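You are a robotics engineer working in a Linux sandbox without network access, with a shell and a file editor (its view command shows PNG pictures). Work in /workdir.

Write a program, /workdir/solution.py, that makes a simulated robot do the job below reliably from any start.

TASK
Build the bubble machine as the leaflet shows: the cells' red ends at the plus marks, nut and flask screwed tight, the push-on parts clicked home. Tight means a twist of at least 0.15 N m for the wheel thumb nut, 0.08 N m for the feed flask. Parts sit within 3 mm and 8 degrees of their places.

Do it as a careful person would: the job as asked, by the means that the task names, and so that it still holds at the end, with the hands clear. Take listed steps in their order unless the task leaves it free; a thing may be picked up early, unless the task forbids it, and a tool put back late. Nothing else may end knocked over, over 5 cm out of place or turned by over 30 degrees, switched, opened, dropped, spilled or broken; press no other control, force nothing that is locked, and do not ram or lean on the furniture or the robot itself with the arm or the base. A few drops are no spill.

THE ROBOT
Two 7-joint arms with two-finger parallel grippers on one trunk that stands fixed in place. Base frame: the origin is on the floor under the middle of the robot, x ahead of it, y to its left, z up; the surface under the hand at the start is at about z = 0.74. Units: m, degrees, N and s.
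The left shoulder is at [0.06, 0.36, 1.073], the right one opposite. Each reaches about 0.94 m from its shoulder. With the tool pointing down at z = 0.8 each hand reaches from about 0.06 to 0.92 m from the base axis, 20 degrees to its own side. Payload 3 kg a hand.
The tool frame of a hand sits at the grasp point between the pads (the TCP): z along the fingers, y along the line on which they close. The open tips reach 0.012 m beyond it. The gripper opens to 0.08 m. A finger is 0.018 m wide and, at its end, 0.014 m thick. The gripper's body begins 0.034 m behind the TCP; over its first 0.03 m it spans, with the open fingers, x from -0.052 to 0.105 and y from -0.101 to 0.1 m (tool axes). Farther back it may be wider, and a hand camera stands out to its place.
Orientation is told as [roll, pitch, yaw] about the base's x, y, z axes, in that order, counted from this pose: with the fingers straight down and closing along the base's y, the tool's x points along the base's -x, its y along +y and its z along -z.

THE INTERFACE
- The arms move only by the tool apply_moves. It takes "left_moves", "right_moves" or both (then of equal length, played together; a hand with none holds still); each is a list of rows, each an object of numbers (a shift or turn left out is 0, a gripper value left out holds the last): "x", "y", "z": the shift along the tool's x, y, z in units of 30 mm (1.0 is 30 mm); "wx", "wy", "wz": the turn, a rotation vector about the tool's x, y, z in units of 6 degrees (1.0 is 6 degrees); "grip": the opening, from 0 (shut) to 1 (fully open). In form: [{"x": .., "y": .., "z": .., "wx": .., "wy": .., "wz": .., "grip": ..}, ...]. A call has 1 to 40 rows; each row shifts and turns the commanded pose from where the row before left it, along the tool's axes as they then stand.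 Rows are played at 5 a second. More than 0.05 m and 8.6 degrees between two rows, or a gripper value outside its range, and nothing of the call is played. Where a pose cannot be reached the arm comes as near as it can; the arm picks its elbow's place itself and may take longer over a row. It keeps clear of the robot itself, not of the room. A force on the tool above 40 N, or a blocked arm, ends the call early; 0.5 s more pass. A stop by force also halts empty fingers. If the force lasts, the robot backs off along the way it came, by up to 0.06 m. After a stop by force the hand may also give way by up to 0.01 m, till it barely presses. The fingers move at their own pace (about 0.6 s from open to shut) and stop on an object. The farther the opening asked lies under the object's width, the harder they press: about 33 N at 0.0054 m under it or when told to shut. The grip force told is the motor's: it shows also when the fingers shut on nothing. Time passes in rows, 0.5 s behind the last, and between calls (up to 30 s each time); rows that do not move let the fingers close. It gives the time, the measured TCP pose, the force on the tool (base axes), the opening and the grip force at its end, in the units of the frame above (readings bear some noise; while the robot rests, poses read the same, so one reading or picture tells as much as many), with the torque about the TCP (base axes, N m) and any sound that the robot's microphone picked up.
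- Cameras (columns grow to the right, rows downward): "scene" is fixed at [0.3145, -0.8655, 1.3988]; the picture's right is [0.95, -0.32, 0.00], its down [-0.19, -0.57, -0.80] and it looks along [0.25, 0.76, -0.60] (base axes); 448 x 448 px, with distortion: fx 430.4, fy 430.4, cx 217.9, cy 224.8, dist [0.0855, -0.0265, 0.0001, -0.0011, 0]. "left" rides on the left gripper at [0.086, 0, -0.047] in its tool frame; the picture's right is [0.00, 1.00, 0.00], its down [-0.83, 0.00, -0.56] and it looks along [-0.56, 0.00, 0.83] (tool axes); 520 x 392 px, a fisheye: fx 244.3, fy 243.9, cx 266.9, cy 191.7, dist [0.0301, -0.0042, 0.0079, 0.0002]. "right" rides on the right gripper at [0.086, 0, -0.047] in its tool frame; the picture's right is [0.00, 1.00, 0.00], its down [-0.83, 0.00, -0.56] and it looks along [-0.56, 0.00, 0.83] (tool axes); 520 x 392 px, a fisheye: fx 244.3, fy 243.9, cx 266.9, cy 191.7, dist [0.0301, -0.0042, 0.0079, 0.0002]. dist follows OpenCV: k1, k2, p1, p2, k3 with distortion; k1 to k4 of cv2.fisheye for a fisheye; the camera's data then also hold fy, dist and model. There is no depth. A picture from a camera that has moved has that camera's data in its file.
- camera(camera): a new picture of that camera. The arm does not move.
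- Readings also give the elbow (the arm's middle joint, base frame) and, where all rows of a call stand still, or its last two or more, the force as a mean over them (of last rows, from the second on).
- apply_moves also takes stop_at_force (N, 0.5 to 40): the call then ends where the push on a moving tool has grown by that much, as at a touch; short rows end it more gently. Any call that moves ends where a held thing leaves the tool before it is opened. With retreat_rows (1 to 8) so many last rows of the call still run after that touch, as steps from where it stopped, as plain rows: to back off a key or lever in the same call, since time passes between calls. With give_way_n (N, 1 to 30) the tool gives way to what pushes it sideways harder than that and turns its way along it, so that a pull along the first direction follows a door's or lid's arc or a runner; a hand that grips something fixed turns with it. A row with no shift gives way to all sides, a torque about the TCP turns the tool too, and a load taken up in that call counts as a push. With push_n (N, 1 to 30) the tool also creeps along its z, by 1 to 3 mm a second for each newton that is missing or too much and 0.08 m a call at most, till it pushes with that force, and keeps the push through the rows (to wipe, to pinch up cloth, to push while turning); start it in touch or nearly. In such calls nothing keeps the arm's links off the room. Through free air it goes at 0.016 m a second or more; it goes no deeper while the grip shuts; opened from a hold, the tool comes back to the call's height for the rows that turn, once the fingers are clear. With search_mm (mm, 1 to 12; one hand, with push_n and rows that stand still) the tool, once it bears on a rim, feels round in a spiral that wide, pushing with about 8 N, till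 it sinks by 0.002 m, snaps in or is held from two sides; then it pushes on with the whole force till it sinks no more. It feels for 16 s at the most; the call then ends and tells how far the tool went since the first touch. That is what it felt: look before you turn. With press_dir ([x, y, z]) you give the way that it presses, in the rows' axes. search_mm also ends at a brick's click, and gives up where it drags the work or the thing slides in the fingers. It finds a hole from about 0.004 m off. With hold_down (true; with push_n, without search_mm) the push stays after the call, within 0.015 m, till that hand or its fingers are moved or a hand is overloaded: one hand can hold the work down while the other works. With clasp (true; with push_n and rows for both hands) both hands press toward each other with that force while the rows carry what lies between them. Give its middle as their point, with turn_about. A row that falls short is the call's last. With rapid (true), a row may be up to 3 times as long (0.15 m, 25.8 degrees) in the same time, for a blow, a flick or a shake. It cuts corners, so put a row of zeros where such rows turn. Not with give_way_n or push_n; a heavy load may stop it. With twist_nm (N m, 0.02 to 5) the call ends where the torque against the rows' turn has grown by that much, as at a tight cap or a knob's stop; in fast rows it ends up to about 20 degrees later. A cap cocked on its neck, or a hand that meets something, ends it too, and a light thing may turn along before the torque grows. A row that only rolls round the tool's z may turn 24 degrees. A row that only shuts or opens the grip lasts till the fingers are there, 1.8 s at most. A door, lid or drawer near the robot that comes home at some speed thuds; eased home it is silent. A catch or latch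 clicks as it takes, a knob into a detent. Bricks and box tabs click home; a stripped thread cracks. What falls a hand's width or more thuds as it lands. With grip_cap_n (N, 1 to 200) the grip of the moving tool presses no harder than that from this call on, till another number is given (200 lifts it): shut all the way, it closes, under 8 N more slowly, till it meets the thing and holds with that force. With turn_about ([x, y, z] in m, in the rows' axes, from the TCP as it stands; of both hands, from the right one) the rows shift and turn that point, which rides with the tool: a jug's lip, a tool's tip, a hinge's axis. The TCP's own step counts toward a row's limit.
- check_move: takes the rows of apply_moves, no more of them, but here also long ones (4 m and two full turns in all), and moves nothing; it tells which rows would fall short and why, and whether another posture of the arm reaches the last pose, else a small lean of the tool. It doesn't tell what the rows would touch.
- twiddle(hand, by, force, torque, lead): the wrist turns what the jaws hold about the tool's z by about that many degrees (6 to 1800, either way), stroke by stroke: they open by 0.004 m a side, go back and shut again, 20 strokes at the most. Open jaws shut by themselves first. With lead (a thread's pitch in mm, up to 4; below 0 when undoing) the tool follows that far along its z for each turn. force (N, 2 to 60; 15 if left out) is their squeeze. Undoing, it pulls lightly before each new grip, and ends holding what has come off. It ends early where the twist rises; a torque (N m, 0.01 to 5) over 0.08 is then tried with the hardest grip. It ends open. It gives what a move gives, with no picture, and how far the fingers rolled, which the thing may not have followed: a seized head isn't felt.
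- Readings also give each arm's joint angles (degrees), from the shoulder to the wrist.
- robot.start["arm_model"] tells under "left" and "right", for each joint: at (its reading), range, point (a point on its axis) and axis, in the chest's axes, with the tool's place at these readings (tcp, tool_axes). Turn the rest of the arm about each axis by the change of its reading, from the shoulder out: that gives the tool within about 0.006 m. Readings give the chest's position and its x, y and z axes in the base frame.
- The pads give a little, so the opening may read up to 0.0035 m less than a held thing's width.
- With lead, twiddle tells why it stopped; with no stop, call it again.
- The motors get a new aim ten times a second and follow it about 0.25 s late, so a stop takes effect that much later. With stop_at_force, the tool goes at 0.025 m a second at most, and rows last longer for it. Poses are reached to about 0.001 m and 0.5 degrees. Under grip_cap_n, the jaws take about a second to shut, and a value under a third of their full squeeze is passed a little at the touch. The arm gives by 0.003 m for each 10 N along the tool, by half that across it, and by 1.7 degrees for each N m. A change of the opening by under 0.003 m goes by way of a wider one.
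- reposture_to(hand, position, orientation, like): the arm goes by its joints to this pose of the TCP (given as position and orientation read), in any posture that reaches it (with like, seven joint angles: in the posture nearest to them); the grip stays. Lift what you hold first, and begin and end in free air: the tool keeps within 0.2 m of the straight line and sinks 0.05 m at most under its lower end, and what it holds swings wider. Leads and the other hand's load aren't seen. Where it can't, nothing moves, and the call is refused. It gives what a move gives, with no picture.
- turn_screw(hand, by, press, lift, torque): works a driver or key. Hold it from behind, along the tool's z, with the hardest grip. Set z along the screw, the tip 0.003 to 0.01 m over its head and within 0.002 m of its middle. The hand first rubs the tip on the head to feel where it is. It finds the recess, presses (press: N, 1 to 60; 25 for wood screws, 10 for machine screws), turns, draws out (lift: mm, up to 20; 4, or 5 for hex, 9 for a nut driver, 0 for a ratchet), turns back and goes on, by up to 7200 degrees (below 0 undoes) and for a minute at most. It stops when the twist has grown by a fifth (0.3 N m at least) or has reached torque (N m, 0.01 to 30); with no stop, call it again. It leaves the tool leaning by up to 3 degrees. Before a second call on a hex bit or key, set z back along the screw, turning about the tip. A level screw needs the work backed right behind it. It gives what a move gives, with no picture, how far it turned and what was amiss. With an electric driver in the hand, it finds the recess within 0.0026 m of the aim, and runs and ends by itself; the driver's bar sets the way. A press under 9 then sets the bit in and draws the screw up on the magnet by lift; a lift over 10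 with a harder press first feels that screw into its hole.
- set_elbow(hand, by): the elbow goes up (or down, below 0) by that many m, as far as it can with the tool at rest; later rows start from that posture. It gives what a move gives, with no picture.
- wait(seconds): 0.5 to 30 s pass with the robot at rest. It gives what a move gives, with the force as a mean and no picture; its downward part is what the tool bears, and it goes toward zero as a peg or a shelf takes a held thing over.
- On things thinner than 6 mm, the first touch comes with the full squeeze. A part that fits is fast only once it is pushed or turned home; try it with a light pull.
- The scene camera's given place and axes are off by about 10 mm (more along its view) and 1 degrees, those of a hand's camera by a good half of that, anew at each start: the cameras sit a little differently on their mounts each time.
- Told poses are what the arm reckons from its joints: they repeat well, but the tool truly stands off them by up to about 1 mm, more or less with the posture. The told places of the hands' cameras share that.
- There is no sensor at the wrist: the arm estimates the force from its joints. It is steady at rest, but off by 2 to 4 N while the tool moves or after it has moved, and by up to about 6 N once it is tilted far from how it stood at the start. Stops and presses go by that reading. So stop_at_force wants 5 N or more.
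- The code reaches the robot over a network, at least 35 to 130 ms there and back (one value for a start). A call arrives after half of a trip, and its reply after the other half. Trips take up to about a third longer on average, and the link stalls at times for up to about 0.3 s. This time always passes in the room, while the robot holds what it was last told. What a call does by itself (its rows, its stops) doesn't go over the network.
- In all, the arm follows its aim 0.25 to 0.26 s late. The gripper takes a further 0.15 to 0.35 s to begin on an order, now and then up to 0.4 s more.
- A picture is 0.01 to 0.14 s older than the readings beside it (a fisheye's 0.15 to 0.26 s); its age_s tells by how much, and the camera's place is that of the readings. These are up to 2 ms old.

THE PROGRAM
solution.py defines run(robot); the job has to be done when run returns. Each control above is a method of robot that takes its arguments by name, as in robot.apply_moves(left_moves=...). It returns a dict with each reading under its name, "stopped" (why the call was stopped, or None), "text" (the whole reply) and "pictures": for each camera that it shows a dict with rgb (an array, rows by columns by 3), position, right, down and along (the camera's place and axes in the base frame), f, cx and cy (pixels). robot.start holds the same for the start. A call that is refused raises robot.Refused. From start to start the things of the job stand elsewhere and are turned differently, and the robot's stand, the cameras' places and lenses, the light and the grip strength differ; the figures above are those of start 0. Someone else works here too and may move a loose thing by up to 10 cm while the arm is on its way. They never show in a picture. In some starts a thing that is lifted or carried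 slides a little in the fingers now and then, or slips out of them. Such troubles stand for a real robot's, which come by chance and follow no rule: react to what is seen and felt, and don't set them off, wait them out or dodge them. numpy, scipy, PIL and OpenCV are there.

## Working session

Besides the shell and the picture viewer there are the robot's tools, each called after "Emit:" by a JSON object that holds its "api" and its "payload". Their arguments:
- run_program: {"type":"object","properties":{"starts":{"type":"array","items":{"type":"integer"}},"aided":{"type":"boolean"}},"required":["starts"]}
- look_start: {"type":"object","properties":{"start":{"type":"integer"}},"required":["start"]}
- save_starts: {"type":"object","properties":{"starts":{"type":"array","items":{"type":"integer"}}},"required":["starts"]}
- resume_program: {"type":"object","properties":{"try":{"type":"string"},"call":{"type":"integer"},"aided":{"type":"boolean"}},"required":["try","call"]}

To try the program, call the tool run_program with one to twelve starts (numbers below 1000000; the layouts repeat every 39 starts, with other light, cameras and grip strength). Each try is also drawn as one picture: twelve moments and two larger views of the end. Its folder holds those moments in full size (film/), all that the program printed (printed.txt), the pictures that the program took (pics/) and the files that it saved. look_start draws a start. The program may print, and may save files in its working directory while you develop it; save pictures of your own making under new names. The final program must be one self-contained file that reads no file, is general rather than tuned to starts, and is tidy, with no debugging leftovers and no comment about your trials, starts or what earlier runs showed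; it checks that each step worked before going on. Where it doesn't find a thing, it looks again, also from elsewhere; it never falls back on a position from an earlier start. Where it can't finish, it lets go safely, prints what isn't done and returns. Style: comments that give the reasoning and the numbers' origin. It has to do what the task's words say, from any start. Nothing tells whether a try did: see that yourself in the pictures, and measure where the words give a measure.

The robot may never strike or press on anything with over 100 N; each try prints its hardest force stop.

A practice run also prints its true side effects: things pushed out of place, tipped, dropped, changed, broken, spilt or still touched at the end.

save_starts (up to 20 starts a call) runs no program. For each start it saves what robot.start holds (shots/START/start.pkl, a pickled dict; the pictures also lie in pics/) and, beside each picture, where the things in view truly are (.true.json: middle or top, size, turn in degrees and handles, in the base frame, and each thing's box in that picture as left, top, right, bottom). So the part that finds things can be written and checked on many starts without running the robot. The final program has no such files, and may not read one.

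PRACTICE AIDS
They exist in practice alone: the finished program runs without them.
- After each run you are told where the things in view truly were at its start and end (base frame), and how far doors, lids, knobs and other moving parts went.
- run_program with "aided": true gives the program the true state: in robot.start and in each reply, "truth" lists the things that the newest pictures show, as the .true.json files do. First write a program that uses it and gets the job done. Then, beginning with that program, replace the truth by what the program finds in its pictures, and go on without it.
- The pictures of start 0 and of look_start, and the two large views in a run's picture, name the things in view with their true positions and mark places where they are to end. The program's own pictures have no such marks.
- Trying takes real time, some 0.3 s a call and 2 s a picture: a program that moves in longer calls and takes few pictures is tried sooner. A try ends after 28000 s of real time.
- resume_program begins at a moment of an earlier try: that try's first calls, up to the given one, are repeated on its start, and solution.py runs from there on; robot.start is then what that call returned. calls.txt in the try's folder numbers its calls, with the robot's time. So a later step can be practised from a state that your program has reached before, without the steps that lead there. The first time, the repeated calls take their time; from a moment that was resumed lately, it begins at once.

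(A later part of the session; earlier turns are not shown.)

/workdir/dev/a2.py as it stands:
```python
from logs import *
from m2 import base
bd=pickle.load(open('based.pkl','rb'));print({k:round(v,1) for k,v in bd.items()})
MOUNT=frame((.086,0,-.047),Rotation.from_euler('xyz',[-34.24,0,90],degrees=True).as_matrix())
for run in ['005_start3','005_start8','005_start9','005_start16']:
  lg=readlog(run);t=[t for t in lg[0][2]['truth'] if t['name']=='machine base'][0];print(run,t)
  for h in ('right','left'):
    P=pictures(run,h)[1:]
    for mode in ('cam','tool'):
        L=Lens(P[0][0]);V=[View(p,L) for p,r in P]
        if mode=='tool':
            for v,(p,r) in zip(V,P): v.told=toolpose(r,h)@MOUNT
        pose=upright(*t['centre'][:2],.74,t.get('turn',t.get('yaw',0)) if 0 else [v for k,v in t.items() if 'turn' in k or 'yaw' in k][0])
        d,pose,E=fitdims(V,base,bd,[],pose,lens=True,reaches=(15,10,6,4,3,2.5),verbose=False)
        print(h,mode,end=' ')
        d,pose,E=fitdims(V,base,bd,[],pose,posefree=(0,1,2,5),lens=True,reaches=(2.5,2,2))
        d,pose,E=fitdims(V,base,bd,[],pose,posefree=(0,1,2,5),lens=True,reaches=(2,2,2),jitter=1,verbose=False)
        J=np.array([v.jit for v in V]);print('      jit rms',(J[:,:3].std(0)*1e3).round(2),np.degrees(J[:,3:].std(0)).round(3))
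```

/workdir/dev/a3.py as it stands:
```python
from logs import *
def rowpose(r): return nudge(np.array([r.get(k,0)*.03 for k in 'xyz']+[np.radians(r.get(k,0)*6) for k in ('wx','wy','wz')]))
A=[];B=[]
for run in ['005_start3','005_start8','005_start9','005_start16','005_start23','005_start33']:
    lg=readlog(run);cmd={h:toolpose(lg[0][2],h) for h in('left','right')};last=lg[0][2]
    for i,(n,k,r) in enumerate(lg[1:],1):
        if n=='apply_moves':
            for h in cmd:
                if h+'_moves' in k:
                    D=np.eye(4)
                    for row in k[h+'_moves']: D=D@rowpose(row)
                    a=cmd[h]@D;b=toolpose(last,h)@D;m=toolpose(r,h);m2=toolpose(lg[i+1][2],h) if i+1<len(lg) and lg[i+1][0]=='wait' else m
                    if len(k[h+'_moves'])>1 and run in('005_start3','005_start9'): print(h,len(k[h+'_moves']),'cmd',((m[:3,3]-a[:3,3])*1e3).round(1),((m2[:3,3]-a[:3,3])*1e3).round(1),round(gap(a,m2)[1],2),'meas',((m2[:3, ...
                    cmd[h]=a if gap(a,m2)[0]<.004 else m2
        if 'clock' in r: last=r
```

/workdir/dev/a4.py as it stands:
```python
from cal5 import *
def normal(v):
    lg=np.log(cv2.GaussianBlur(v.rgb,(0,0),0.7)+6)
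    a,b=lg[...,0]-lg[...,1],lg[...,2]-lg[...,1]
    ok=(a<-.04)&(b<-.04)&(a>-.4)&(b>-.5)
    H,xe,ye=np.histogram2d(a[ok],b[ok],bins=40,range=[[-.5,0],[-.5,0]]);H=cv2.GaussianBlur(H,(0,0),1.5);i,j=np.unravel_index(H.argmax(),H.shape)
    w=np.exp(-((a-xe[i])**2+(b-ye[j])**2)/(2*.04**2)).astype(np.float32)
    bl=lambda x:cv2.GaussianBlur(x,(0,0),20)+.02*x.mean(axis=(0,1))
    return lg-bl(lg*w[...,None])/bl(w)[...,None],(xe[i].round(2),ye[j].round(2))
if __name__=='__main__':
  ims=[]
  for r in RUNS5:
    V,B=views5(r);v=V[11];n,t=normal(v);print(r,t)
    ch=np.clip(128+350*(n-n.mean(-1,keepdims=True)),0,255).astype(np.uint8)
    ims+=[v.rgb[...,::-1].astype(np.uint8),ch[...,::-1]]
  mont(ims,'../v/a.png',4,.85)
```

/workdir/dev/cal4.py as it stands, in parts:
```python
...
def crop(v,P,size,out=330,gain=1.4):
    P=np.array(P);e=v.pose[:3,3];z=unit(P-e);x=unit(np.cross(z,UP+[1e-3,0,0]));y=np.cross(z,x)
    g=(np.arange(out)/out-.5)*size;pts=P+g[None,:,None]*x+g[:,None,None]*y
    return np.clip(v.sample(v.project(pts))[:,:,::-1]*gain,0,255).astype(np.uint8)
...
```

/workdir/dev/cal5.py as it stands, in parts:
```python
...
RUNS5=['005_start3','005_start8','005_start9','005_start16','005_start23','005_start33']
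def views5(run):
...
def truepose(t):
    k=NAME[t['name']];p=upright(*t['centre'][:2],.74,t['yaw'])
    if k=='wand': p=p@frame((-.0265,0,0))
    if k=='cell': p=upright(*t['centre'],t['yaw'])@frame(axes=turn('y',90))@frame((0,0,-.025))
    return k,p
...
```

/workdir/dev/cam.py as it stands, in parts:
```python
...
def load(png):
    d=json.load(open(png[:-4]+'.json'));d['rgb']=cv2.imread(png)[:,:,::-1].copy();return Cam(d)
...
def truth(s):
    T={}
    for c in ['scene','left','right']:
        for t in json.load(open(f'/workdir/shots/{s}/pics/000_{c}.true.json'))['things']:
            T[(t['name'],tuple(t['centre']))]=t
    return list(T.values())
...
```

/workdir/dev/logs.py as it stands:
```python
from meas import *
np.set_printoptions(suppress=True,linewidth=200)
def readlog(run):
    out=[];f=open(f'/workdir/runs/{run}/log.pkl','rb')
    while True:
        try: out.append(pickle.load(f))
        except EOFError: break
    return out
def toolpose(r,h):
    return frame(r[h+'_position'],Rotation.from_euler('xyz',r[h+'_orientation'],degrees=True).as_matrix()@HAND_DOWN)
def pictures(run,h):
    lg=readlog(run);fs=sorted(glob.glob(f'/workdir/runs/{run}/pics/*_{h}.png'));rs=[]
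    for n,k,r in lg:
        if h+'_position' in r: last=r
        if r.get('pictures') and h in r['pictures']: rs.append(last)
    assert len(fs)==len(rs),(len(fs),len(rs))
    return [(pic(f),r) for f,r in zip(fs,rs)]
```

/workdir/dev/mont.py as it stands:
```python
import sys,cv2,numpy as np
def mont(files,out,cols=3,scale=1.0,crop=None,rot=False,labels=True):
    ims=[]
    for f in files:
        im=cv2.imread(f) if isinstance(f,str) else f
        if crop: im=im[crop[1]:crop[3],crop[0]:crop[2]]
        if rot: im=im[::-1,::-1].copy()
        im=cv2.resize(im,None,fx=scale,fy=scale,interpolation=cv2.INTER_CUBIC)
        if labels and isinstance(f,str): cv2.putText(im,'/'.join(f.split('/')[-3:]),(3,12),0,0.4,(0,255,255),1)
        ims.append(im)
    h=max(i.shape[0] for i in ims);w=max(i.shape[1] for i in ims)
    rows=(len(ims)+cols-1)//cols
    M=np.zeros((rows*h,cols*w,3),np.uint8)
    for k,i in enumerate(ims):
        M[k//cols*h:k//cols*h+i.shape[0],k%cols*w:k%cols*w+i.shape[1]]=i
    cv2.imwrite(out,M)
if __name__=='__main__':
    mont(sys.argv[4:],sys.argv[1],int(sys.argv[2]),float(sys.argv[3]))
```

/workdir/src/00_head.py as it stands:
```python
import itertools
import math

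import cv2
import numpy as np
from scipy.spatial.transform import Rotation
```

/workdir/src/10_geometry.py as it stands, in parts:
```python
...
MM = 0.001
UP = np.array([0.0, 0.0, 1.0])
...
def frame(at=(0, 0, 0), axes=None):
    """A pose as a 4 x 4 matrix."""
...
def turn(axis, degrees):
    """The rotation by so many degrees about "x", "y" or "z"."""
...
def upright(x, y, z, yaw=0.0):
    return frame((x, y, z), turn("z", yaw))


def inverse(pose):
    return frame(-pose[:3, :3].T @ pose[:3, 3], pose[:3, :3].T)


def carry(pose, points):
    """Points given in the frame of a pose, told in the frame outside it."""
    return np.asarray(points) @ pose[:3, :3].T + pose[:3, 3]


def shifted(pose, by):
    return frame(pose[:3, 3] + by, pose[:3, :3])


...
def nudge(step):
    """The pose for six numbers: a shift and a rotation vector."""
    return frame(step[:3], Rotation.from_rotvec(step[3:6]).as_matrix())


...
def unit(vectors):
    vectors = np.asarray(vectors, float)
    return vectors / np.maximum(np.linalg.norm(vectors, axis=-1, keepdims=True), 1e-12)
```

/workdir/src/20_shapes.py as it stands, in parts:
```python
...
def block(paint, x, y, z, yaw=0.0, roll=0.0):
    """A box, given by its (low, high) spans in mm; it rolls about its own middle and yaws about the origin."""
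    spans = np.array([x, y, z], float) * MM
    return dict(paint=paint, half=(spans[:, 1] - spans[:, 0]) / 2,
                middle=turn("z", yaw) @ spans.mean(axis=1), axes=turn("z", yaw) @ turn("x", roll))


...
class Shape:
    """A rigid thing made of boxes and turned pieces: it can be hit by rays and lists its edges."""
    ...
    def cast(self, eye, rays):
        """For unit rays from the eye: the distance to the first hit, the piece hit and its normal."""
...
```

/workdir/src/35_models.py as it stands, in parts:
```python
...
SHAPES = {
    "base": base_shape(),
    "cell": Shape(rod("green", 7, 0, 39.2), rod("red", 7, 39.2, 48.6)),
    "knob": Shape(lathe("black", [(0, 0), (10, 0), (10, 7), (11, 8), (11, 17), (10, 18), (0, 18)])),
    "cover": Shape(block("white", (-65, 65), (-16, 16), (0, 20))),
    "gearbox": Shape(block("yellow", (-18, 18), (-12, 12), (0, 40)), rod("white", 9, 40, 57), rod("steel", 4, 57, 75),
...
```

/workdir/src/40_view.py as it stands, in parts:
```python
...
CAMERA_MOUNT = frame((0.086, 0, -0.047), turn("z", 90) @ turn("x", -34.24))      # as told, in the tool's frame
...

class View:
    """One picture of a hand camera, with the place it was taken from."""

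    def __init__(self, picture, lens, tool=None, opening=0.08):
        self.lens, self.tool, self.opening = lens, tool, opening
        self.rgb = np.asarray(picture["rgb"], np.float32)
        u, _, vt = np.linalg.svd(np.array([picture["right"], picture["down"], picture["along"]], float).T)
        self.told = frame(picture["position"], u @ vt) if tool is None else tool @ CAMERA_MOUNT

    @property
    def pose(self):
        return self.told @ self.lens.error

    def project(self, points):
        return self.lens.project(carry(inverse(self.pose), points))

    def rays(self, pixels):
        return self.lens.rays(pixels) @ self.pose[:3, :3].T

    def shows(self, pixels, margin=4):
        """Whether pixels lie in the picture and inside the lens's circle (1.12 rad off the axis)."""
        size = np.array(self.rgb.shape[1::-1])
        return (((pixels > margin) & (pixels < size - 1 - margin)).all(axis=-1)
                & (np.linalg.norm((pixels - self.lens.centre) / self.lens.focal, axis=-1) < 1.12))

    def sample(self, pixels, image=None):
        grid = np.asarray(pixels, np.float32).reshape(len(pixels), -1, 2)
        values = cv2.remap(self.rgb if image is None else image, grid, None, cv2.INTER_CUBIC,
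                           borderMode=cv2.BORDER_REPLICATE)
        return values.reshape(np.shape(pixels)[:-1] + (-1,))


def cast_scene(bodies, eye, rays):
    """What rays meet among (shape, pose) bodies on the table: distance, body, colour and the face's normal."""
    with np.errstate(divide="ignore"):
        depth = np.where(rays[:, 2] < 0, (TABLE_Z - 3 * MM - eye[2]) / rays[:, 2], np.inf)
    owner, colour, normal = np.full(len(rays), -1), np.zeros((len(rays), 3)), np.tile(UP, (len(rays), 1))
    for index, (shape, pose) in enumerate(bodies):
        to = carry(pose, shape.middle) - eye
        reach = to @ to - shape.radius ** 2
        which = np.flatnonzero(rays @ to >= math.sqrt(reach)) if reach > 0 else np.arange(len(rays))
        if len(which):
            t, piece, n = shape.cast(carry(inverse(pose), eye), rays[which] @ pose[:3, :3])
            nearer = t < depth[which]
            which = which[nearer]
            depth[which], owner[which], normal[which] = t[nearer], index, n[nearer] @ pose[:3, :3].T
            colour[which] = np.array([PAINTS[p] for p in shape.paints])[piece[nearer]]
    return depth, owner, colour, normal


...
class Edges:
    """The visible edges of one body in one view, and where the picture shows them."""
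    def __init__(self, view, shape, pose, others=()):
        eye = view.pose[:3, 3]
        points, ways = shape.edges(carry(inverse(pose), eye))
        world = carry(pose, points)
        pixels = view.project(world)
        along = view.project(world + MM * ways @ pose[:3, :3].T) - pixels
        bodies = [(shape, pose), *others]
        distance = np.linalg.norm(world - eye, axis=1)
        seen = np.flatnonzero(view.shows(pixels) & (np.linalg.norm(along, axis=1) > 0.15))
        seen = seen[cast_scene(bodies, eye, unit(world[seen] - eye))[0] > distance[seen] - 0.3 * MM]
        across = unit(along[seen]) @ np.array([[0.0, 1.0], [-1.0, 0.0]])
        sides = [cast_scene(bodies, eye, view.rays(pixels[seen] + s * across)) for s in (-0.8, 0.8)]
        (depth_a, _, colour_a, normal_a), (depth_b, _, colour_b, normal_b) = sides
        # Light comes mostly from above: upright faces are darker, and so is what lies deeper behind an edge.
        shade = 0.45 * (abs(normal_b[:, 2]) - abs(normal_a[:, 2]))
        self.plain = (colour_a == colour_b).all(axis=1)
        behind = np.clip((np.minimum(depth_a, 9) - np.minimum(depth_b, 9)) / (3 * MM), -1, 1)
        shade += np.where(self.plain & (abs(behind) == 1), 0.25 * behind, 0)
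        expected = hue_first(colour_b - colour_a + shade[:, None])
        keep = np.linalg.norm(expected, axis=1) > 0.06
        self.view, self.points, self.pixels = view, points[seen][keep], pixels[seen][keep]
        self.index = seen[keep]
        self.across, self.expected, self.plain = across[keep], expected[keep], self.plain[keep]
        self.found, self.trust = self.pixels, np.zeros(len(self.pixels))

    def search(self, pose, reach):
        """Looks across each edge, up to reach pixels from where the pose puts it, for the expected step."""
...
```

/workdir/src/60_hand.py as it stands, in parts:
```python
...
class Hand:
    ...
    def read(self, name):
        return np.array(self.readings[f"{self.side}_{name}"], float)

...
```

View /workdir/v/a.png

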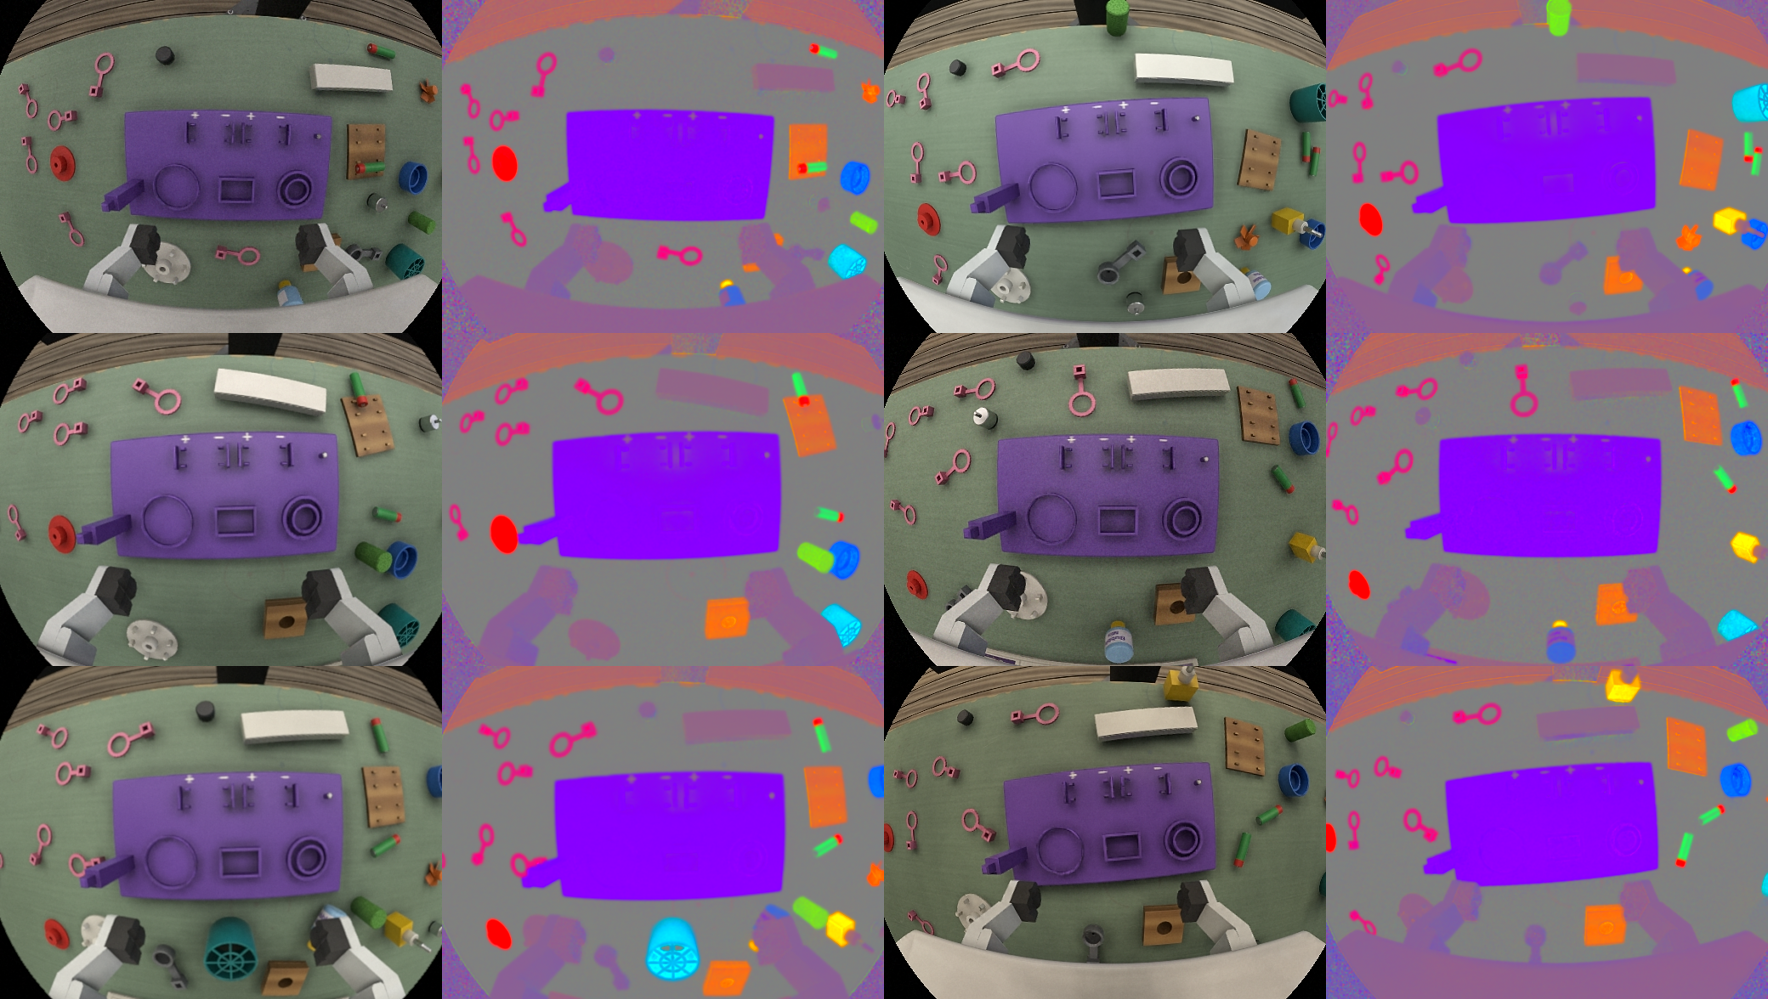

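```bash
cd /workdir && python - <<'EOF'
p='/workdir/src/40_view.py';s=open(p).read()
a=s.index('class View:');b=s.index('def cast_scene')
s=s[:a]+'''class View:
    """One picture of a hand camera, with the tool's pose and the gripper's opening at that time."""

    def __init__(self, picture, lens, tool, opening):
        self.lens, self.tool, self.opening = lens, tool, opening
        self.rgb = np.asarray(picture["rgb"], np.float32)
        self.told = tool @ CAMERA_MOUNT
        self.gripper = (gripper_shape(round(opening / MM)), tool)

    @property
    def pose(self):
        return self.told @ self.lens.error

    @property
    def eye(self):
        return self.pose[:3, 3]

    def project(self, points):
        return self.lens.project(carry(inverse(self.pose), points))

    def rays(self, pixels):
        return self.lens.rays(pixels) @ self.pose[:3, :3].T

    def shows(self, pixels, margin=4):
        """Whether pixels lie in the picture and inside the lens's circle (1.12 rad off the axis)."""
        size = np.array(self.rgb.shape[1::-1])
        return (((pixels > margin) & (pixels < size - 1 - margin)).all(axis=-1)
                & (np.linalg.norm((pixels - self.lens.centre) / self.lens.focal, axis=-1) < 1.12))

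    def sample(self, pixels, image=None):
        grid = np.asarray(pixels, np.float32).reshape(len(pixels), -1, 2)
        values = cv2.remap(self.rgb if image is None else image, grid, None, cv2.INTER_CUBIC,
                           borderMode=cv2.BORDER_REPLICATE)
        return values.reshape(np.shape(pixels)[:-1] + (-1,))

    @functools.cached_property
    def tones(self):
        """Log colours over those of the table top nearby, which takes out exposure, colour cast and uneven light."""
        logs = np.log(cv2.GaussianBlur(self.rgb, (0, 0), 0.7) + 6)
        red, blue = logs[..., 0] - logs[..., 1], logs[..., 2] - logs[..., 1]
        # The table is the commonest pale green.
        counts, *bounds = np.histogram2d(red.ravel(), blue.ravel(), 35, [[-0.35, 0], [-0.42, -0.07]])
        peak = np.unravel_index(cv2.GaussianBlur(counts, (0, 0), 1.5).argmax(), counts.shape)
        weight = np.exp(-((red - bounds[0][peak[0]]) ** 2 + (blue - bounds[1][peak[1]]) ** 2) / (2 * 0.04 ** 2))
        sums = np.dstack([logs * weight[..., None], weight]).astype(np.float32)
        small = cv2.GaussianBlur(cv2.resize(sums, None, fx=0.25, fy=0.25, interpolation=cv2.INTER_AREA), (0, 0), 5)
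        sums = cv2.resize(small, sums.shape[1::-1]) + 0.05 * sums.mean(axis=(0, 1))
        return logs - sums[..., :3] / sums[..., 3:]


def likeness(tones, paint):
    """How much tones look like a paint, from 0 to 1.

    Blur mixes a paint with the table and gloss whitens it, so its hue may be paler than the given one. Its
    brightness has wide limits, since it changes with the way a face is turned.
    """
    *colour, darker, lighter = PAINTS[paint]
    hue, level = np.array(colour, np.float32) - np.float32(np.mean(colour)), np.mean(colour)
    brightness = tones.mean(axis=-1)
    hues, strength = tones - brightness[..., None], float(np.linalg.norm(hue))
    share = np.clip(hues @ hue / max(strength ** 2, 1e-9), 0.7, 1.3)
    miss = ((hues - share[..., None] * hue) ** 2).sum(axis=-1) / (0.05 + 0.11 * strength) ** 2
    miss += ((brightness - np.clip(brightness, level - darker, level + lighter)) / 0.15) ** 2
    return 1 / (1 + miss ** 2)


'''+s[b:]
s=s.replace('''colour[which] = np.array([PAINTS[p] for p in shape.paints])[piece[nearer]]''','''colour[which] = np.array([PAINTS[p][:3] for p in shape.paints])[piece[nearer]]''')
s=s.replace('''        eye = view.pose[:3, 3]
        points, ways = shape.edges''','''        eye = view.eye
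        points, ways = shape.edges''').replace("bodies = [(shape, pose), *others]","bodies = [(shape, pose), view.gripper, *others]")
s=s.replace('''        (depth_a, _, colour_a, normal_a), (depth_b, _, colour_b, normal_b) = sides''','''        (depth_a, owner_a, colour_a, normal_a), (depth_b, owner_b, colour_b, normal_b) = sides''')
s=s.replace("keep = np.linalg.norm(expected, axis=1) > 0.06","keep = (np.linalg.norm(expected, axis=1) > 0.06) & (owner_a != 1) & (owner_b != 1)")
open(p,'w').write(s)
p='/workdir/src/00_head.py';s=open(p).read();open(p,'w').write('import functools\n'+s)
open('/workdir/src/35_models.py','a').write('''

@functools.cache
def gripper_shape(opening):
    """The gripper in the tool's frame, at an opening in mm, a little larger than pictures and touch show it."""
    pieces = [block("white", (-23, 23), (-104, 104), (-66, -34)), block("white", (-32, 32), (-104, 104), (-105, -66)),
              block("black", (-53, -28), (-17, 17), (-80, -44))]
    for s in (-1, 1):
        for paint, half, inner, outer, z in (("black", 9.5, 0, 14.5, (-10, 12)), ("white", 10, 4, 19, (-10, -2)),
                                             ("white", 11, 4, 27, (-34, -10))):
            pieces.append(block(paint, (-half, half), sorted((s * (opening / 2 + inner), s * (opening / 2 + outer))), z))
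    return Shape(*pieces)
''')
EOF
cat > src/30_paints.py <<'EOF'
# Colours as the logarithm of red, green and blue over those of the table top, read off the parts' upper faces; then
# by how much a face may be darker and lighter than that.
PAINTS = {
    "table": (0.0, 0.0, 0.0, 1.0, 0.6),
    "purple": (-0.01, -0.48, 0.37, 0.9, 0.5),
    "green": (-0.43, 0.09, -0.34, 0.7, 0.5),
    "red": (0.5, -0.8, -0.8, 0.7, 0.5),
    "yellow": (0.6, 0.33, -0.8, 0.7, 0.5),
    "blue": (-0.9, -0.45, 0.2, 0.7, 0.5),
    "olive": (-0.3, 0.05, -0.6, 0.7, 0.5),
    "steel": (0.05, -0.06, 0.06, 0.8, 0.8),
    "white": (0.72, 0.56, 0.68, 0.5, 0.5),
    "black": (-0.85, -0.97, -0.8, 0.7, 0.3),
    "pink": (0.65, -0.05, 0.3, 0.7, 0.5),
    "teal": (-0.9, -0.05, 0.0, 0.9, 0.5),
    "orange": (0.7, -0.1, -0.6, 0.7, 0.5),
    "wood": (0.4, 0.0, -0.3, 0.7, 0.5),
    "grey": (-0.25, -0.37, -0.15, 0.7, 0.3),
    "sky": (0.3, 0.4, 0.8, 0.6, 0.4),
}
EOF
cat > src/45_fit.py <<'EOF'
# ---------------------------------------------------------------- finding and measuring

FLAT = (0, 1, 5)            # the freedoms of a thing that lies on the table: x, y and yaw
ALL_SIX = (0, 1, 2, 3, 4, 5)


class Patch:
    """A level square of the scene as one view shows it, on a grid that all views share."""

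    def __init__(self, view, middle, cells, step, hiding=()):
        line = np.arange(-cells, cells + 1) * step
        self.points = middle + np.stack([*np.meshgrid(line, line, indexing="ij"), np.zeros((len(line),) * 2)], axis=-1)
        self.eye, self.rays = view.eye, unit(self.points - view.eye)
        pixels = view.project(self.points)
        self.tones = view.sample(pixels, view.tones)
        self.depth, owner, *_ = (values.reshape(pixels.shape[:2] + values.shape[1:]) for values in
                                 cast_scene([view.gripper, *hiding], self.eye, self.rays.reshape(-1, 3)))
        self.depth[owner < 0] = np.inf
        self.seen = view.shows(pixels) & (owner != 0)
        self.table = likeness(self.tones, "table")


def match(views, shape, poses, span, hiding=()):
    """Slides each of some poses over the table by up to span and returns the best (score, pose).

    The score is the share of the outline's inside that has the shape's paints, less what shows bare table there and
    what spills over into a rim around it: near 1 for a true find, under a half for a false one.
    """
    step = max(1.2 * MM, shape.radius / 28)
    middle = np.mean([carry(pose, shape.middle) for pose in poses], axis=0)
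    height = max(np.ptp(carry(pose, shape.crease_points)[:, 2]) for pose in poses)
    slide, paints = math.ceil(span / step), sorted(set(shape.paints))
    codes = np.array([paints.index(paint) for paint in shape.paints] + [-1])
    gains = np.zeros((len(poses), 2 * slide + 1, 2 * slide + 1))
    areas, whole = np.zeros_like(gains), np.zeros(len(poses))
    for view in views:
        slant = min(2.0, np.linalg.norm((middle - view.eye)[:2]) / abs(view.eye[2] - middle[2]))
        patch = Patch(view, middle, math.ceil((shape.radius + 0.6 * height * slant) / step) + 4 + slide, step, hiding)
        inner = (slice(slide, -slide or None),) * 2
        likes = [likeness(patch.tones, paint) for paint in paints]
        own = np.max(likes, axis=0)
        layers = np.dstack([*(0.7 * like + 0.3 * own - patch.table for like in likes), -own, np.ones_like(own)])
        layers = (layers * patch.seen[..., None]).astype(np.float32)
        rays = patch.rays[inner]
        for i, pose in enumerate(poses):
            depth, piece, _ = shape.cast(carry(inverse(pose), patch.eye), rays.reshape(-1, 3) @ pose[:3, :3])
            code = codes[piece].reshape(rays.shape[:2])
            away = cv2.distanceTransform((code < 0).astype(np.uint8), cv2.DIST_L2, 3)
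            code[depth.reshape(code.shape) > patch.depth[inner] + MM] = -1
            masks = [*(code == k for k in range(len(paints))), (away > 1.5) & (away < 4), code >= 0]
            sums = [cv2.matchTemplate(layers[..., k], mask.astype(np.float32), cv2.TM_CCORR)
                    for k, mask in enumerate(masks)]
            gains[i] += sum(sums[:-1])
            areas[i] += sums[-1]
            whole[i] = max(whole[i], (away == 0).sum())
    # Less than half an outline seen, in all the views together, is too little to go by.
    scores = gains / np.maximum(areas, 0.5 * whole[:, None, None] + 1)
    i, x, y = np.unravel_index(scores.argmax(), scores.shape)
    return float(scores[i, x, y]), shifted(poses[i], np.array([x - slide, y - slide, 0]) * step)


def slopes(function, count, step=1e-6):
    """The derivatives of a function of so many numbers at zero, as columns, and its value there."""
    value = function(np.zeros(count))
    return np.column_stack([(function(step * way) - value) / step for way in np.eye(count)]), value


def robust_step(jacobian, misses, trust, reach, stiffness, offset):
    """The least-squares step that ignores stray edges; stiffness and offset describe what was known before."""
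    step = np.zeros(jacobian.shape[1])
    for scale in (1, 1, 0.7, 0.7, 0.5, 0.5):
        weight = trust / (1 + ((misses + jacobian @ step) / max(0.6, scale * reach / 2)) ** 2) ** 2
        normal = jacobian.T @ (jacobian * weight[:, None]) + np.diag(stiffness ** 2)
        step = -np.linalg.solve(normal, jacobian.T @ (weight * misses) + stiffness ** 2 * offset)
    return step


def fit(views, shape, pose, free=FLAT, others=(), reaches=(5, 3, 2, 2), axes=None, doubt=(0.02, 0.3)):
    """Moves a pose till the shape's edges lie on those in the views. Returns it and the share of edges that agree.

    It shifts along and turns about the chosen ones of the given axes (else the room's), through the shape's middle.
    doubt is how far the first pose may be off, in m and rad.
    """
    pivot = frame(carry(pose, shape.middle), axes)
    local, free, total = inverse(pivot) @ pose, list(free), np.zeros(len(free))
    stiffness = np.broadcast_to(1 / np.array(doubt, float).reshape(2, -1), (2, 3)).ravel()[free]

    def moved(step):
        six = np.zeros(6)
        six[free] = total + step
        return pivot @ nudge(six) @ local

    for turn_number, reach in enumerate(reaches):
        pose = moved(0)
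        if turn_number % 2 == 0:
            edges = [Edges(view, shape, pose, others) for view in views]
        for edge in edges:
            edge.search(pose, reach)
        trust = np.concatenate([edge.trust for edge in edges])
        jacobian, misses = slopes(lambda step: np.concatenate([edge.misses(moved(step)) for edge in edges]), len(free))
        total += robust_step(jacobian, misses, trust, reach, stiffness, total)
    pose = moved(0)
    return pose, agreement(edges, pose)


def agreement(edges, pose):
    """The share of the edges between two colours that were found within a pixel of where the pose puts them."""
    hits = np.concatenate([((abs(e.misses(pose)) < 1) & (e.trust > 0.15))[~e.plain] for e in edges])
    return float(hits.sum() / max(len(hits), 20))
EOF
cd dev && cat > a5.py <<'EOF'
from cal5 import *
import time
SYM=dict(cell=360,knob=0,cover=180,gearbox=180,motor=0,fan=72,dish=0,duct=0,wick=0,hub=60,wand=360,nut=0,arm=360,flask=0,stand=90,rack=180)
def spots(views,shape,z,n):
    step=.004;mid=np.array([.6,0,.74+z]);cells=185;num=0;den=0;tab=0
    for v in views:
        p=Patch(v,mid,cells,step);own=np.max([likeness(p.tones,q) for q in set(shape.paints)],0);w=p.seen/np.linalg.norm(p.points-v.eye,axis=-1)**3
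        num=num+own*w;den=den+w;tab=tab+p.table*w
    own=num/(den+1e-3);tab=tab/(den+1e-3);r=shape.radius/step
    s=cv2.GaussianBlur(own,(0,0),.45*r)-cv2.GaussianBlur(own,(0,0),1.2*r);s*=cv2.GaussianBlur(tab,(0,0),1.5*r)>.25
    out=[]
    for i in range(n):
        i,j=np.unravel_index(s.argmax(),s.shape);out.append((p.points[i,j],s[i,j]));cv2.circle(s,(int(j),int(i)),int(r),0,-1)
    return out
if __name__=='__main__':
  res={}
  for run in RUNS5:
    V,B=views5(run);SV=[V[i] for i in (0,1,2,7,8,10,11,12,17,18)];print(run);res[run]=[]
    for k,sym in SYM.items():
        t0=time.time();sh=SHAPES[k];att=np.eye(4) if k!='cell' else frame((0,0,.007),turn('y',90));mid=carry(att,sh.middle);n=dict(cell=2,wand=6).get(k,1);c=[]
        for P,s in spots(SV,sh,mid[2],n+2):
            vs=[v for v in sorted(V,key=lambda v:np.linalg.norm(v.eye-P)) if v.shows(v.project(P),10) and cast_scene([v.gripper],v.eye,unit(P-v.eye)[None])[1][0]<0][:3]
            if not vs: continue
            poses=[upright(*P[:2],.74,y)@frame((-mid[0],-mid[1],0))@att for y in np.arange(0,sym or 1,12)]
            sc,p=match(vs,sh,poses,.02,[(SHAPES['base'],B)]);ag=0
            if sc>.2: p,ag=fit(vs,sh,p,FLAT if sym else (0,1))
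            c.append((sc,ag,p,s))
        c.sort(key=lambda c:-c[0]);res[run]+=[(k,p) for sc,ag,p,s in c[:n]]
        print('  ',k,' '.join(f'{sc:.2f}/{ag:.2f}' +('|' if i==n-1 else '') for i,(sc,ag,p,s) in enumerate(c)),'%.1fs'%(time.time()-t0))
  pickle.dump(res,open('found5.pkl','wb'))
EOF
time python a5.py
```

```text
Traceback (most recent call last):
  File "/workdir/dev/a5.py", line 1, in <module>
    from cal5 import *
  File "/workdir/dev/cal5.py", line 3, in <module>
    from cal4 import crop
  File "/workdir/dev/cal4.py", line 2, in <module>
    from m2 import base
  File "/workdir/dev/m2.py", line 3, in <module>
    L=Lens(pic(fs[0]));V=[View(pic(f),L) for f in fs]
                          ~~~~^^^^^^^^^^
TypeError: View.__init__() missing 2 required positional arguments: 'tool' and 'opening'

real	0m0.687s
user	0m0.628s
sys	0m0.090s
```

```bash
cd /workdir/dev && mkdir -p old && mv m1.py m2.py m3.py m4.py cal4.py a1.py a2.py a3.py a4.py xlib.py old/ && python - <<'EOF'
s=open('cal5.py').read().replace("from cal4 import crop\n",'''def crop(v,P,size,out=330,gain=1.3):
    P=np.array(P);e=v.pose[:3,3];z=unit(P-e);x=unit(np.cross(z,UP+[1e-3,0,0]));y=np.cross(z,x)
    g=(np.arange(out)/out-.5)*size;pts=P+g[None,:,None]*x+g[:,None,None]*y
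    return np.clip(v.sample(v.project(pts))[:,:,::-1]*gain,0,255).astype(np.uint8)
''');open('cal5.py','w').write(s)
EOF
time python a5.py
```

```text
005_start3
   cell 0.68/0.95 0.15/0.00| 0.15/0.00 0.15/0.00 3.2s
   knob 0.52/0.97| 0.52/0.56 0.50/0.49 1.7s
   cover 0.75/0.43| 0.74/0.36 0.07/0.00 1.6s
   gearbox -0.05/0.00| -0.10/0.00 -0.11/0.00 2.7s
   motor 0.48/0.10| 0.40/0.35 0.20/0.00 1.8s
   fan 0.79/0.67| 0.21/0.19 0.17/0.00 1.6s
   dish 0.72/0.85| 0.70/0.85 0.69/0.85 1.8s
   duct 0.84/0.83| 0.74/0.81 0.50/0.83 1.5s
   wick 0.92/0.86| 0.89/0.86 0.78/0.81 1.6s
   hub 0.89/0.86| 0.16/0.00 0.13/0.00 1.4s
   wand 0.88/0.89 0.87/0.91 0.87/0.90 0.86/0.91 0.86/0.92 0.85/0.90| 0.78/0.94 0.77/0.88 3.7s
   nut 0.94/1.00| 0.78/0.94 0.48/0.98 1.3s
   arm 0.73/0.72| 0.56/0.76 0.18/0.00 2.2s
   flask 0.79/0.77| 0.72/0.77 0.10/0.00 1.5s
   stand 0.89/0.96| 0.86/0.32 0.33/0.39 1.6s
   rack 0.76/0.81| 0.71/0.52 0.52/0.41 1.8s
005_start8
   cell 0.80/0.85 0.22/0.12| 0.20/0.11 0.20/0.00 3.1s
   knob 0.61/0.51| 0.56/0.99 0.53/0.99 1.3s
   cover 0.79/0.36| 0.74/0.39 0.09/0.00 1.6s
   gearbox -0.07/0.00| -0.10/0.00 -0.22/0.00 2.6s
   motor 0.49/0.14| 0.45/0.15 0.44/0.13 1.5s
   fan 0.80/0.60| 0.19/0.00 0.16/0.00 1.4s
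   dish 0.63/0.64| 0.61/0.63 0.51/0.63 1.4s
   duct 0.75/0.77| 0.44/0.83 0.20/0.12 1.9s
   wick 0.95/0.91| 0.65/0.87 0.41/0.81 1.8s
   hub 0.88/0.78| 0.19/0.00 0.15/0.00 1.8s
   wand 0.89/0.94 0.87/0.92 0.84/0.89 0.84/0.88 0.75/0.95 0.74/0.93| 0.59/0.97 0.09/0.00 4.6s
   nut 0.92/1.00| 0.91/1.00 0.46/1.00 1.8s
   arm 0.70/0.41| 0.69/0.41 0.24/0.14 2.4s
   flask 0.42/0.71| 0.01/0.00 -0.04/0.00 1.5s
   stand 0.88/0.86| 0.85/0.47 0.60/0.15 1.8s
   rack 0.93/0.78| 0.58/0.41 0.43/0.41 1.9s
005_start9
   cell 0.78/0.72 0.66/0.87| 0.19/0.00 0.17/0.00 2.6s
   knob 0.52/0.97| 0.40/0.56 0.23/0.38 1.3s
   cover 0.82/0.96| 0.72/0.32 0.15/0.00 1.7s
   gearbox -0.05/0.00| -0.15/0.00 -0.17/0.00 2.3s
   motor 0.51/0.08| 0.45/0.09 0.36/0.25 1.9s
   fan 0.59/0.67| 0.21/0.11 0.20/0.12 1.8s
   dish 0.76/0.65| 0.75/0.73 0.62/0.72 1.7s
   duct 0.85/0.76| 0.67/0.79 -0.17/0.00 1.7s
   wick 0.94/0.93| 0.87/0.80 0.48/0.82 1.3s
   hub 0.90/0.77| 0.12/0.00 0.07/0.00 1.5s
   wand 0.88/0.94 0.87/0.91 0.84/0.98 0.84/0.87 0.76/0.85 0.75/0.96| 0.72/0.91 0.71/0.91 4.1s
   nut 0.86/0.99| 0.61/1.00 0.57/1.00 1.4s
   arm 0.65/0.70| 0.51/0.77 0.17/0.00 2.2s
   flask 0.81/0.71| 0.32/0.20 0.08/0.00 1.7s
   stand 0.91/0.85| 0.81/0.35 0.76/0.46 1.6s
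   rack 0.85/0.78| 0.72/0.48 0.45/0.26 1.6s
005_start16
   cell 0.78/0.90 0.35/0.16| 0.31/0.20 0.24/0.16 3.3s
   knob 0.49/0.59| 0.46/0.99 0.16/0.00 1.2s
   cover 0.77/0.98| 0.74/0.34 0.12/0.00 1.7s
   gearbox -0.04/0.00| -0.13/0.00 -0.24/0.00 2.4s
   motor 0.47/0.14| 0.46/0.11 0.08/0.00 1.8s
   fan 0.77/0.73| 0.18/0.00 0.16/0.00 1.4s
   dish 0.70/0.80| 0.66/0.81 0.55/0.81 1.5s
   duct 0.87/0.82| 0.68/0.82 0.48/0.92 1.5s
   wick 0.91/0.89| 0.84/0.89 0.30/0.97 1.4s
   hub 0.88/0.85| 0.09/0.00 0.07/0.00 1.7s
   wand 0.86/0.93 0.84/0.93 0.78/0.96 0.75/0.90 0.75/0.94 0.74/0.92| 0.71/0.95 0.68/0.96 4.0s
   nut 0.92/1.00| 0.89/1.00 0.50/1.00 1.8s
   arm 0.77/0.51| 0.75/0.64 0.15/0.00 2.1s
   flask 0.41/0.78| 0.05/0.00 -0.11/0.00 1.6s
   stand 0.90/0.95| 0.86/0.53 0.83/0.38 1.5s
   rack 0.90/0.94| 0.54/0.37 0.49/0.50 1.5s
005_start23
   cell 0.81/0.90 0.77/0.79| 0.25/0.10 0.20/0.09 3.0s
   knob 0.50/0.42| 0.48/1.00 0.07/0.00 1.3s
   cover 0.81/0.87| 0.70/0.20 0.25/0.23 1.6s
   gearbox -0.16/0.00| -0.19/0.00 -0.25/0.00 2.2s
   motor 0.46/0.37| 0.44/0.11 -0.12/0.00 1.8s
   fan 0.82/0.66| 0.82/0.66 0.20/0.14 1.6s
   dish 0.73/0.85| 0.72/0.84 0.63/0.90 1.7s
   duct 0.67/0.80| 0.15/0.00 0.09/0.00 1.4s
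   wick 0.94/0.84| 0.87/0.85 0.64/0.86 1.5s
   hub 0.91/0.77| 0.13/0.00 0.11/0.00 1.6s
   wand 0.89/0.87 0.86/0.82 0.82/0.79 0.82/0.82 0.80/0.92 0.78/0.85| 0.76/0.83 0.75/0.93 4.4s
   nut 0.95/0.98| 0.92/1.00 0.58/0.98 1.9s
   arm 0.69/0.62| 0.48/0.53 -0.22/0.00 2.5s
   flask 0.04/0.00| -0.10/0.00 -0.10/0.00 1.7s
   stand 0.91/0.85| 0.87/0.33 0.62/0.19 1.8s
   rack 0.91/0.67| 0.70/0.54 0.67/0.39 1.7s
005_start33
   cell 0.77/0.83 0.75/0.93| 0.29/0.22 0.23/0.13 2.9s
   knob 0.54/0.48| 0.50/1.00 0.50/1.00 1.3s
   cover 0.83/0.96| 0.72/0.41 0.33/0.20 2.2s
   gearbox -0.06/0.00| -0.11/0.00 -0.16/0.00 3.1s
   motor 0.52/0.13| 0.51/0.08 -0.07/0.00 2.0s
   fan 0.67/0.74| 0.20/0.00 0.16/0.00 2.0s
   dish 0.71/0.86| 0.58/0.86 0.48/0.45 2.0s
   duct 0.87/0.88| 0.80/0.88 0.40/0.14 1.7s
   wick 0.89/0.97| 0.87/0.97 0.31/1.00 1.4s
   hub 0.91/0.78| 0.68/0.28 0.46/0.29 1.6s
   wand 0.91/0.81 0.87/0.90 0.87/0.85 0.87/0.94 0.86/0.90 0.85/0.91| 0.84/0.95 0.78/0.93 4.3s
   nut 0.90/1.00| 0.89/1.00 0.74/1.00 1.4s
   arm 0.71/0.48| 0.67/0.48 -0.14/0.00 2.3s
   flask 0.76/0.80| 0.63/0.76 0.05/0.00 1.6s
   stand 0.91/0.93| 0.87/0.36 0.79/0.53 1.4s
   rack 0.91/0.86| 0.65/0.39 0.45/0.23 1.5s
real	3m10.072s
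user	5m0.873s
sys	0m5.789s
```

```bash
cd /workdir/dev && cat > a6.py <<'EOF'
from cal5 import *
import collections
res=pickle.load(open('found5.pkl','rb'));S=collections.defaultdict(list);allp={}
def nearv(V,P,n): return [v for v in sorted(V,key=lambda v:np.linalg.norm(v.eye-P)) if v.shows(v.project(P),15) and cast_scene([v.gripper],v.eye,unit(P-v.eye)[None])[1][0]<0][:n]
if __name__=='__main__':
  for run in RUNS5:
    V,B=views5(run);parts=[truepose(t) for t in C.truth(int(run.split('start')[1])) if t['name']!='machine base' and (t['name']!='battery cell' or t['centre'][2]<.748)]
    parts+=[(k,p) for k,p in res[run] if k in('fan','duct','nut','arm','flask','stand','rack') and not(k=='flask' and run.endswith('23'))]+[('base',B)]
    bodies=[(SHAPES[k],p) for k,p in parts];allp[run]=parts
    for i,(k,p) in enumerate(parts):
        P=carry(p,SHAPES[k].middle)
        for v in nearv(V,P,5):
            c=v.project(P);r=int(min(100,SHAPES[k].radius*260/np.linalg.norm(v.eye-P)))+3
            px=np.stack(np.meshgrid(np.arange(-r,r),np.arange(-r,r)),-1)+c.round();rays=v.rays(px.reshape(-1,2))
            d,o,col,n=cast_scene(bodies+[v.gripper],v.eye,rays);t=v.sample(px,v.tones).reshape(-1,3)
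            for q in set(SHAPES[k].paints):
                m=((o==i)&(col==PAINTS[q][:3]).all(1)).reshape(px.shape[:2])&v.shows(px);m=cv2.erode(m.astype(np.uint8),np.ones((4,4) if k!='wand' else (3,3),np.uint8)).ravel()>0
                if m.sum(): S[k,q].append(np.c_[t[m],abs(n[m,2])][np.random.permutation(m.sum())[:200]])
  pickle.dump(allp,open('parts5.pkl','wb'))
  for (k,q),v in sorted(S.items(),key=lambda x:x[0][1]):
    v=np.concatenate(v);b=v[:,:3].mean(1);h=v[:,:3]-b[:,None];m=np.median(h,0);top=v[:,3]>.7;s=h@m/(m@m);perp=np.linalg.norm(h-s[:,None]*m,axis=1)
    print(f'{q:7}{k:8}',len(v),'hue',m.round(2),'|%.2f|'%np.linalg.norm(m),'s',np.percentile(s,[5,95]).round(2),'perp',np.percentile(perp,[50,95]).round(3),'b',np.percentile(b,[3,50,97]).round(2),'top',np.median(v[top,:3],0).round(2) if top.sum() else None,'side',np.median(b[~top]).round(2) if (~top).sum() else None)
EOF
OMP_NUM_THREADS=1 python a6.py
```

```text
black  knob     5887 hue [ 0.03 -0.08  0.06] |0.10| s [0.21 1.17] perp [0.009 0.047] b [-1.51 -0.62 -0.33] top [-0.53 -0.64 -0.5 ] side -1.29
blue   dish     6000 hue [-0.56 -0.06  0.63] |0.84| s [0.71 1.57] perp [0.036 0.113] b [-1.59 -0.69 -0.13] top [-0.88 -0.5   0.18] side -0.75
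green  cell     8632 hue [-0.23  0.32 -0.08] |0.40| s [0.52 1.16] perp [0.01  0.037] b [-0.82 -0.28  0.01] top [-0.45  0.08 -0.31] side -0.54
grey   arm      5728 hue [ 0.01 -0.09  0.08] |0.12| s [0.75 1.15] perp [0.008 0.029] b [-0.95 -0.29  0.12] top [-0.04 -0.14  0.02] side -0.42
olive  wick     6000 hue [-0.01  0.28 -0.27] |0.39| s [0.84 1.21] perp [0.01  0.039] b [-1.04 -0.47 -0.04] top [-0.15  0.13 -0.39] side -0.6
orange fan      4309 hue [ 0.68 -0.06 -0.62] |0.93| s [0.72 1.31] perp [0.049 0.124] b [-1.01 -0.44  0.02] top [ 0.36 -0.35 -0.79] side -0.66
pink   wand     31311 hue [ 0.29 -0.3   0.01] |0.42| s [0.79 1.31] perp [0.01  0.042] b [-0.75  0.03  0.3 ] top [ 0.45 -0.11  0.19] side -0.37
purple base     6000 hue [ 0.03 -0.43  0.4 ] |0.59| s [0.82 1.17] perp [0.005 0.018] b [-0.78 -0.06  0.11] top [-0.02 -0.47  0.35] side -0.65
red    cell     2248 hue [ 0.75 -0.38 -0.37] |0.92| s [0.67 1.17] perp [0.029 0.09 ] b [-0.87 -0.34  0.01] top [ 0.48 -0.67 -0.64] side -0.59
red    nut      5987 hue [ 0.89 -0.45 -0.44] |1.08| s [0.72 1.28] perp [0.014 0.064] b [-1.21 -0.52 -0.16] top [ 0.38 -0.92 -0.9 ] side -0.88
sky    flask    5000 hue [-0.16 -0.07  0.24] |0.30| s [0.15 1.17] perp [0.019 0.153] b [0.1  0.43 0.59] top [0.31 0.41 0.73] side 0.38
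steel  gearbox  1720 hue [ 0.04 -0.07  0.02] |0.08| s [0.14 1.4 ] perp [0.025 0.086] b [-0.43 -0.14  0.71] top [ 0.01 -0.1  -0.  ] side -0.16
steel  motor    4873 hue [ 0.01 -0.05  0.02] |0.06| s [-0.24  1.97] perp [0.017 0.053] b [-0.51 -0.14  0.75] top [0.22 0.1  0.23] side -0.31
steel  base     175 hue [ 0.03 -0.47  0.43] |0.64| s [0.28 1.13] perp [0.008 0.027] b [-0.77 -0.51  0.43] top [ 0.09 -0.09  0.27] side -0.58
teal   duct     6000 hue [-0.62  0.25  0.37] |0.76| s [0.63 1.27] perp [0.016 0.048] b [-1.55 -0.63 -0.2 ] top [-1.24 -0.48 -0.34] side -0.62
white  gearbox  3202 hue [ 0.11 -0.06 -0.04] |0.13| s [0.55 1.81] perp [0.035 0.128] b [-0.09  0.24  0.54] top [0.46 0.31 0.38] side 0.2
white  hub      6000 hue [ 0.06 -0.08  0.02] |0.11| s [0.9  1.06] perp [0.005 0.021] b [0.14 0.44 0.57] top [0.52 0.37 0.48] side 0.32
white  cover    6000 hue [ 0.05 -0.08  0.02] |0.10| s [0.76 1.09] perp [0.004 0.021] b [-0.06  0.65  0.93] top [0.72 0.59 0.69] side 0.05
white  base     52 hue [ 0.03 -0.14  0.11] |0.18| s [0.68 1.48] perp [0.012 0.036] b [0.3  0.63 0.74] top [0.66 0.49 0.71] side None
wood   stand    6000 hue [ 0.35 -0.04 -0.3 ] |0.46| s [0.87 1.33] perp [0.009 0.05 ] b [-1.07 -0.05  0.17] top [ 0.33 -0.06 -0.31] side -0.52
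wood   rack     6000 hue [ 0.32 -0.05 -0.27] |0.42| s [0.8  1.21] perp [0.014 0.056] b [-0.48 -0.07  0.13] top [ 0.25 -0.12 -0.32] side -0.58
yellow gearbox  5973 hue [ 0.62  0.32 -0.95] |1.18| s [0.65 1.15] perp [0.016 0.051] b [-0.71 -0.34  0.26] top [ 0.55  0.24 -0.86] side -0.4
yellow flask    916 hue [ 0.65  0.34 -0.99] |1.23| s [0.72 1.19] perp [0.014 0.04 ] b [-0.71 -0.35 -0.17] top None side -0.35
```

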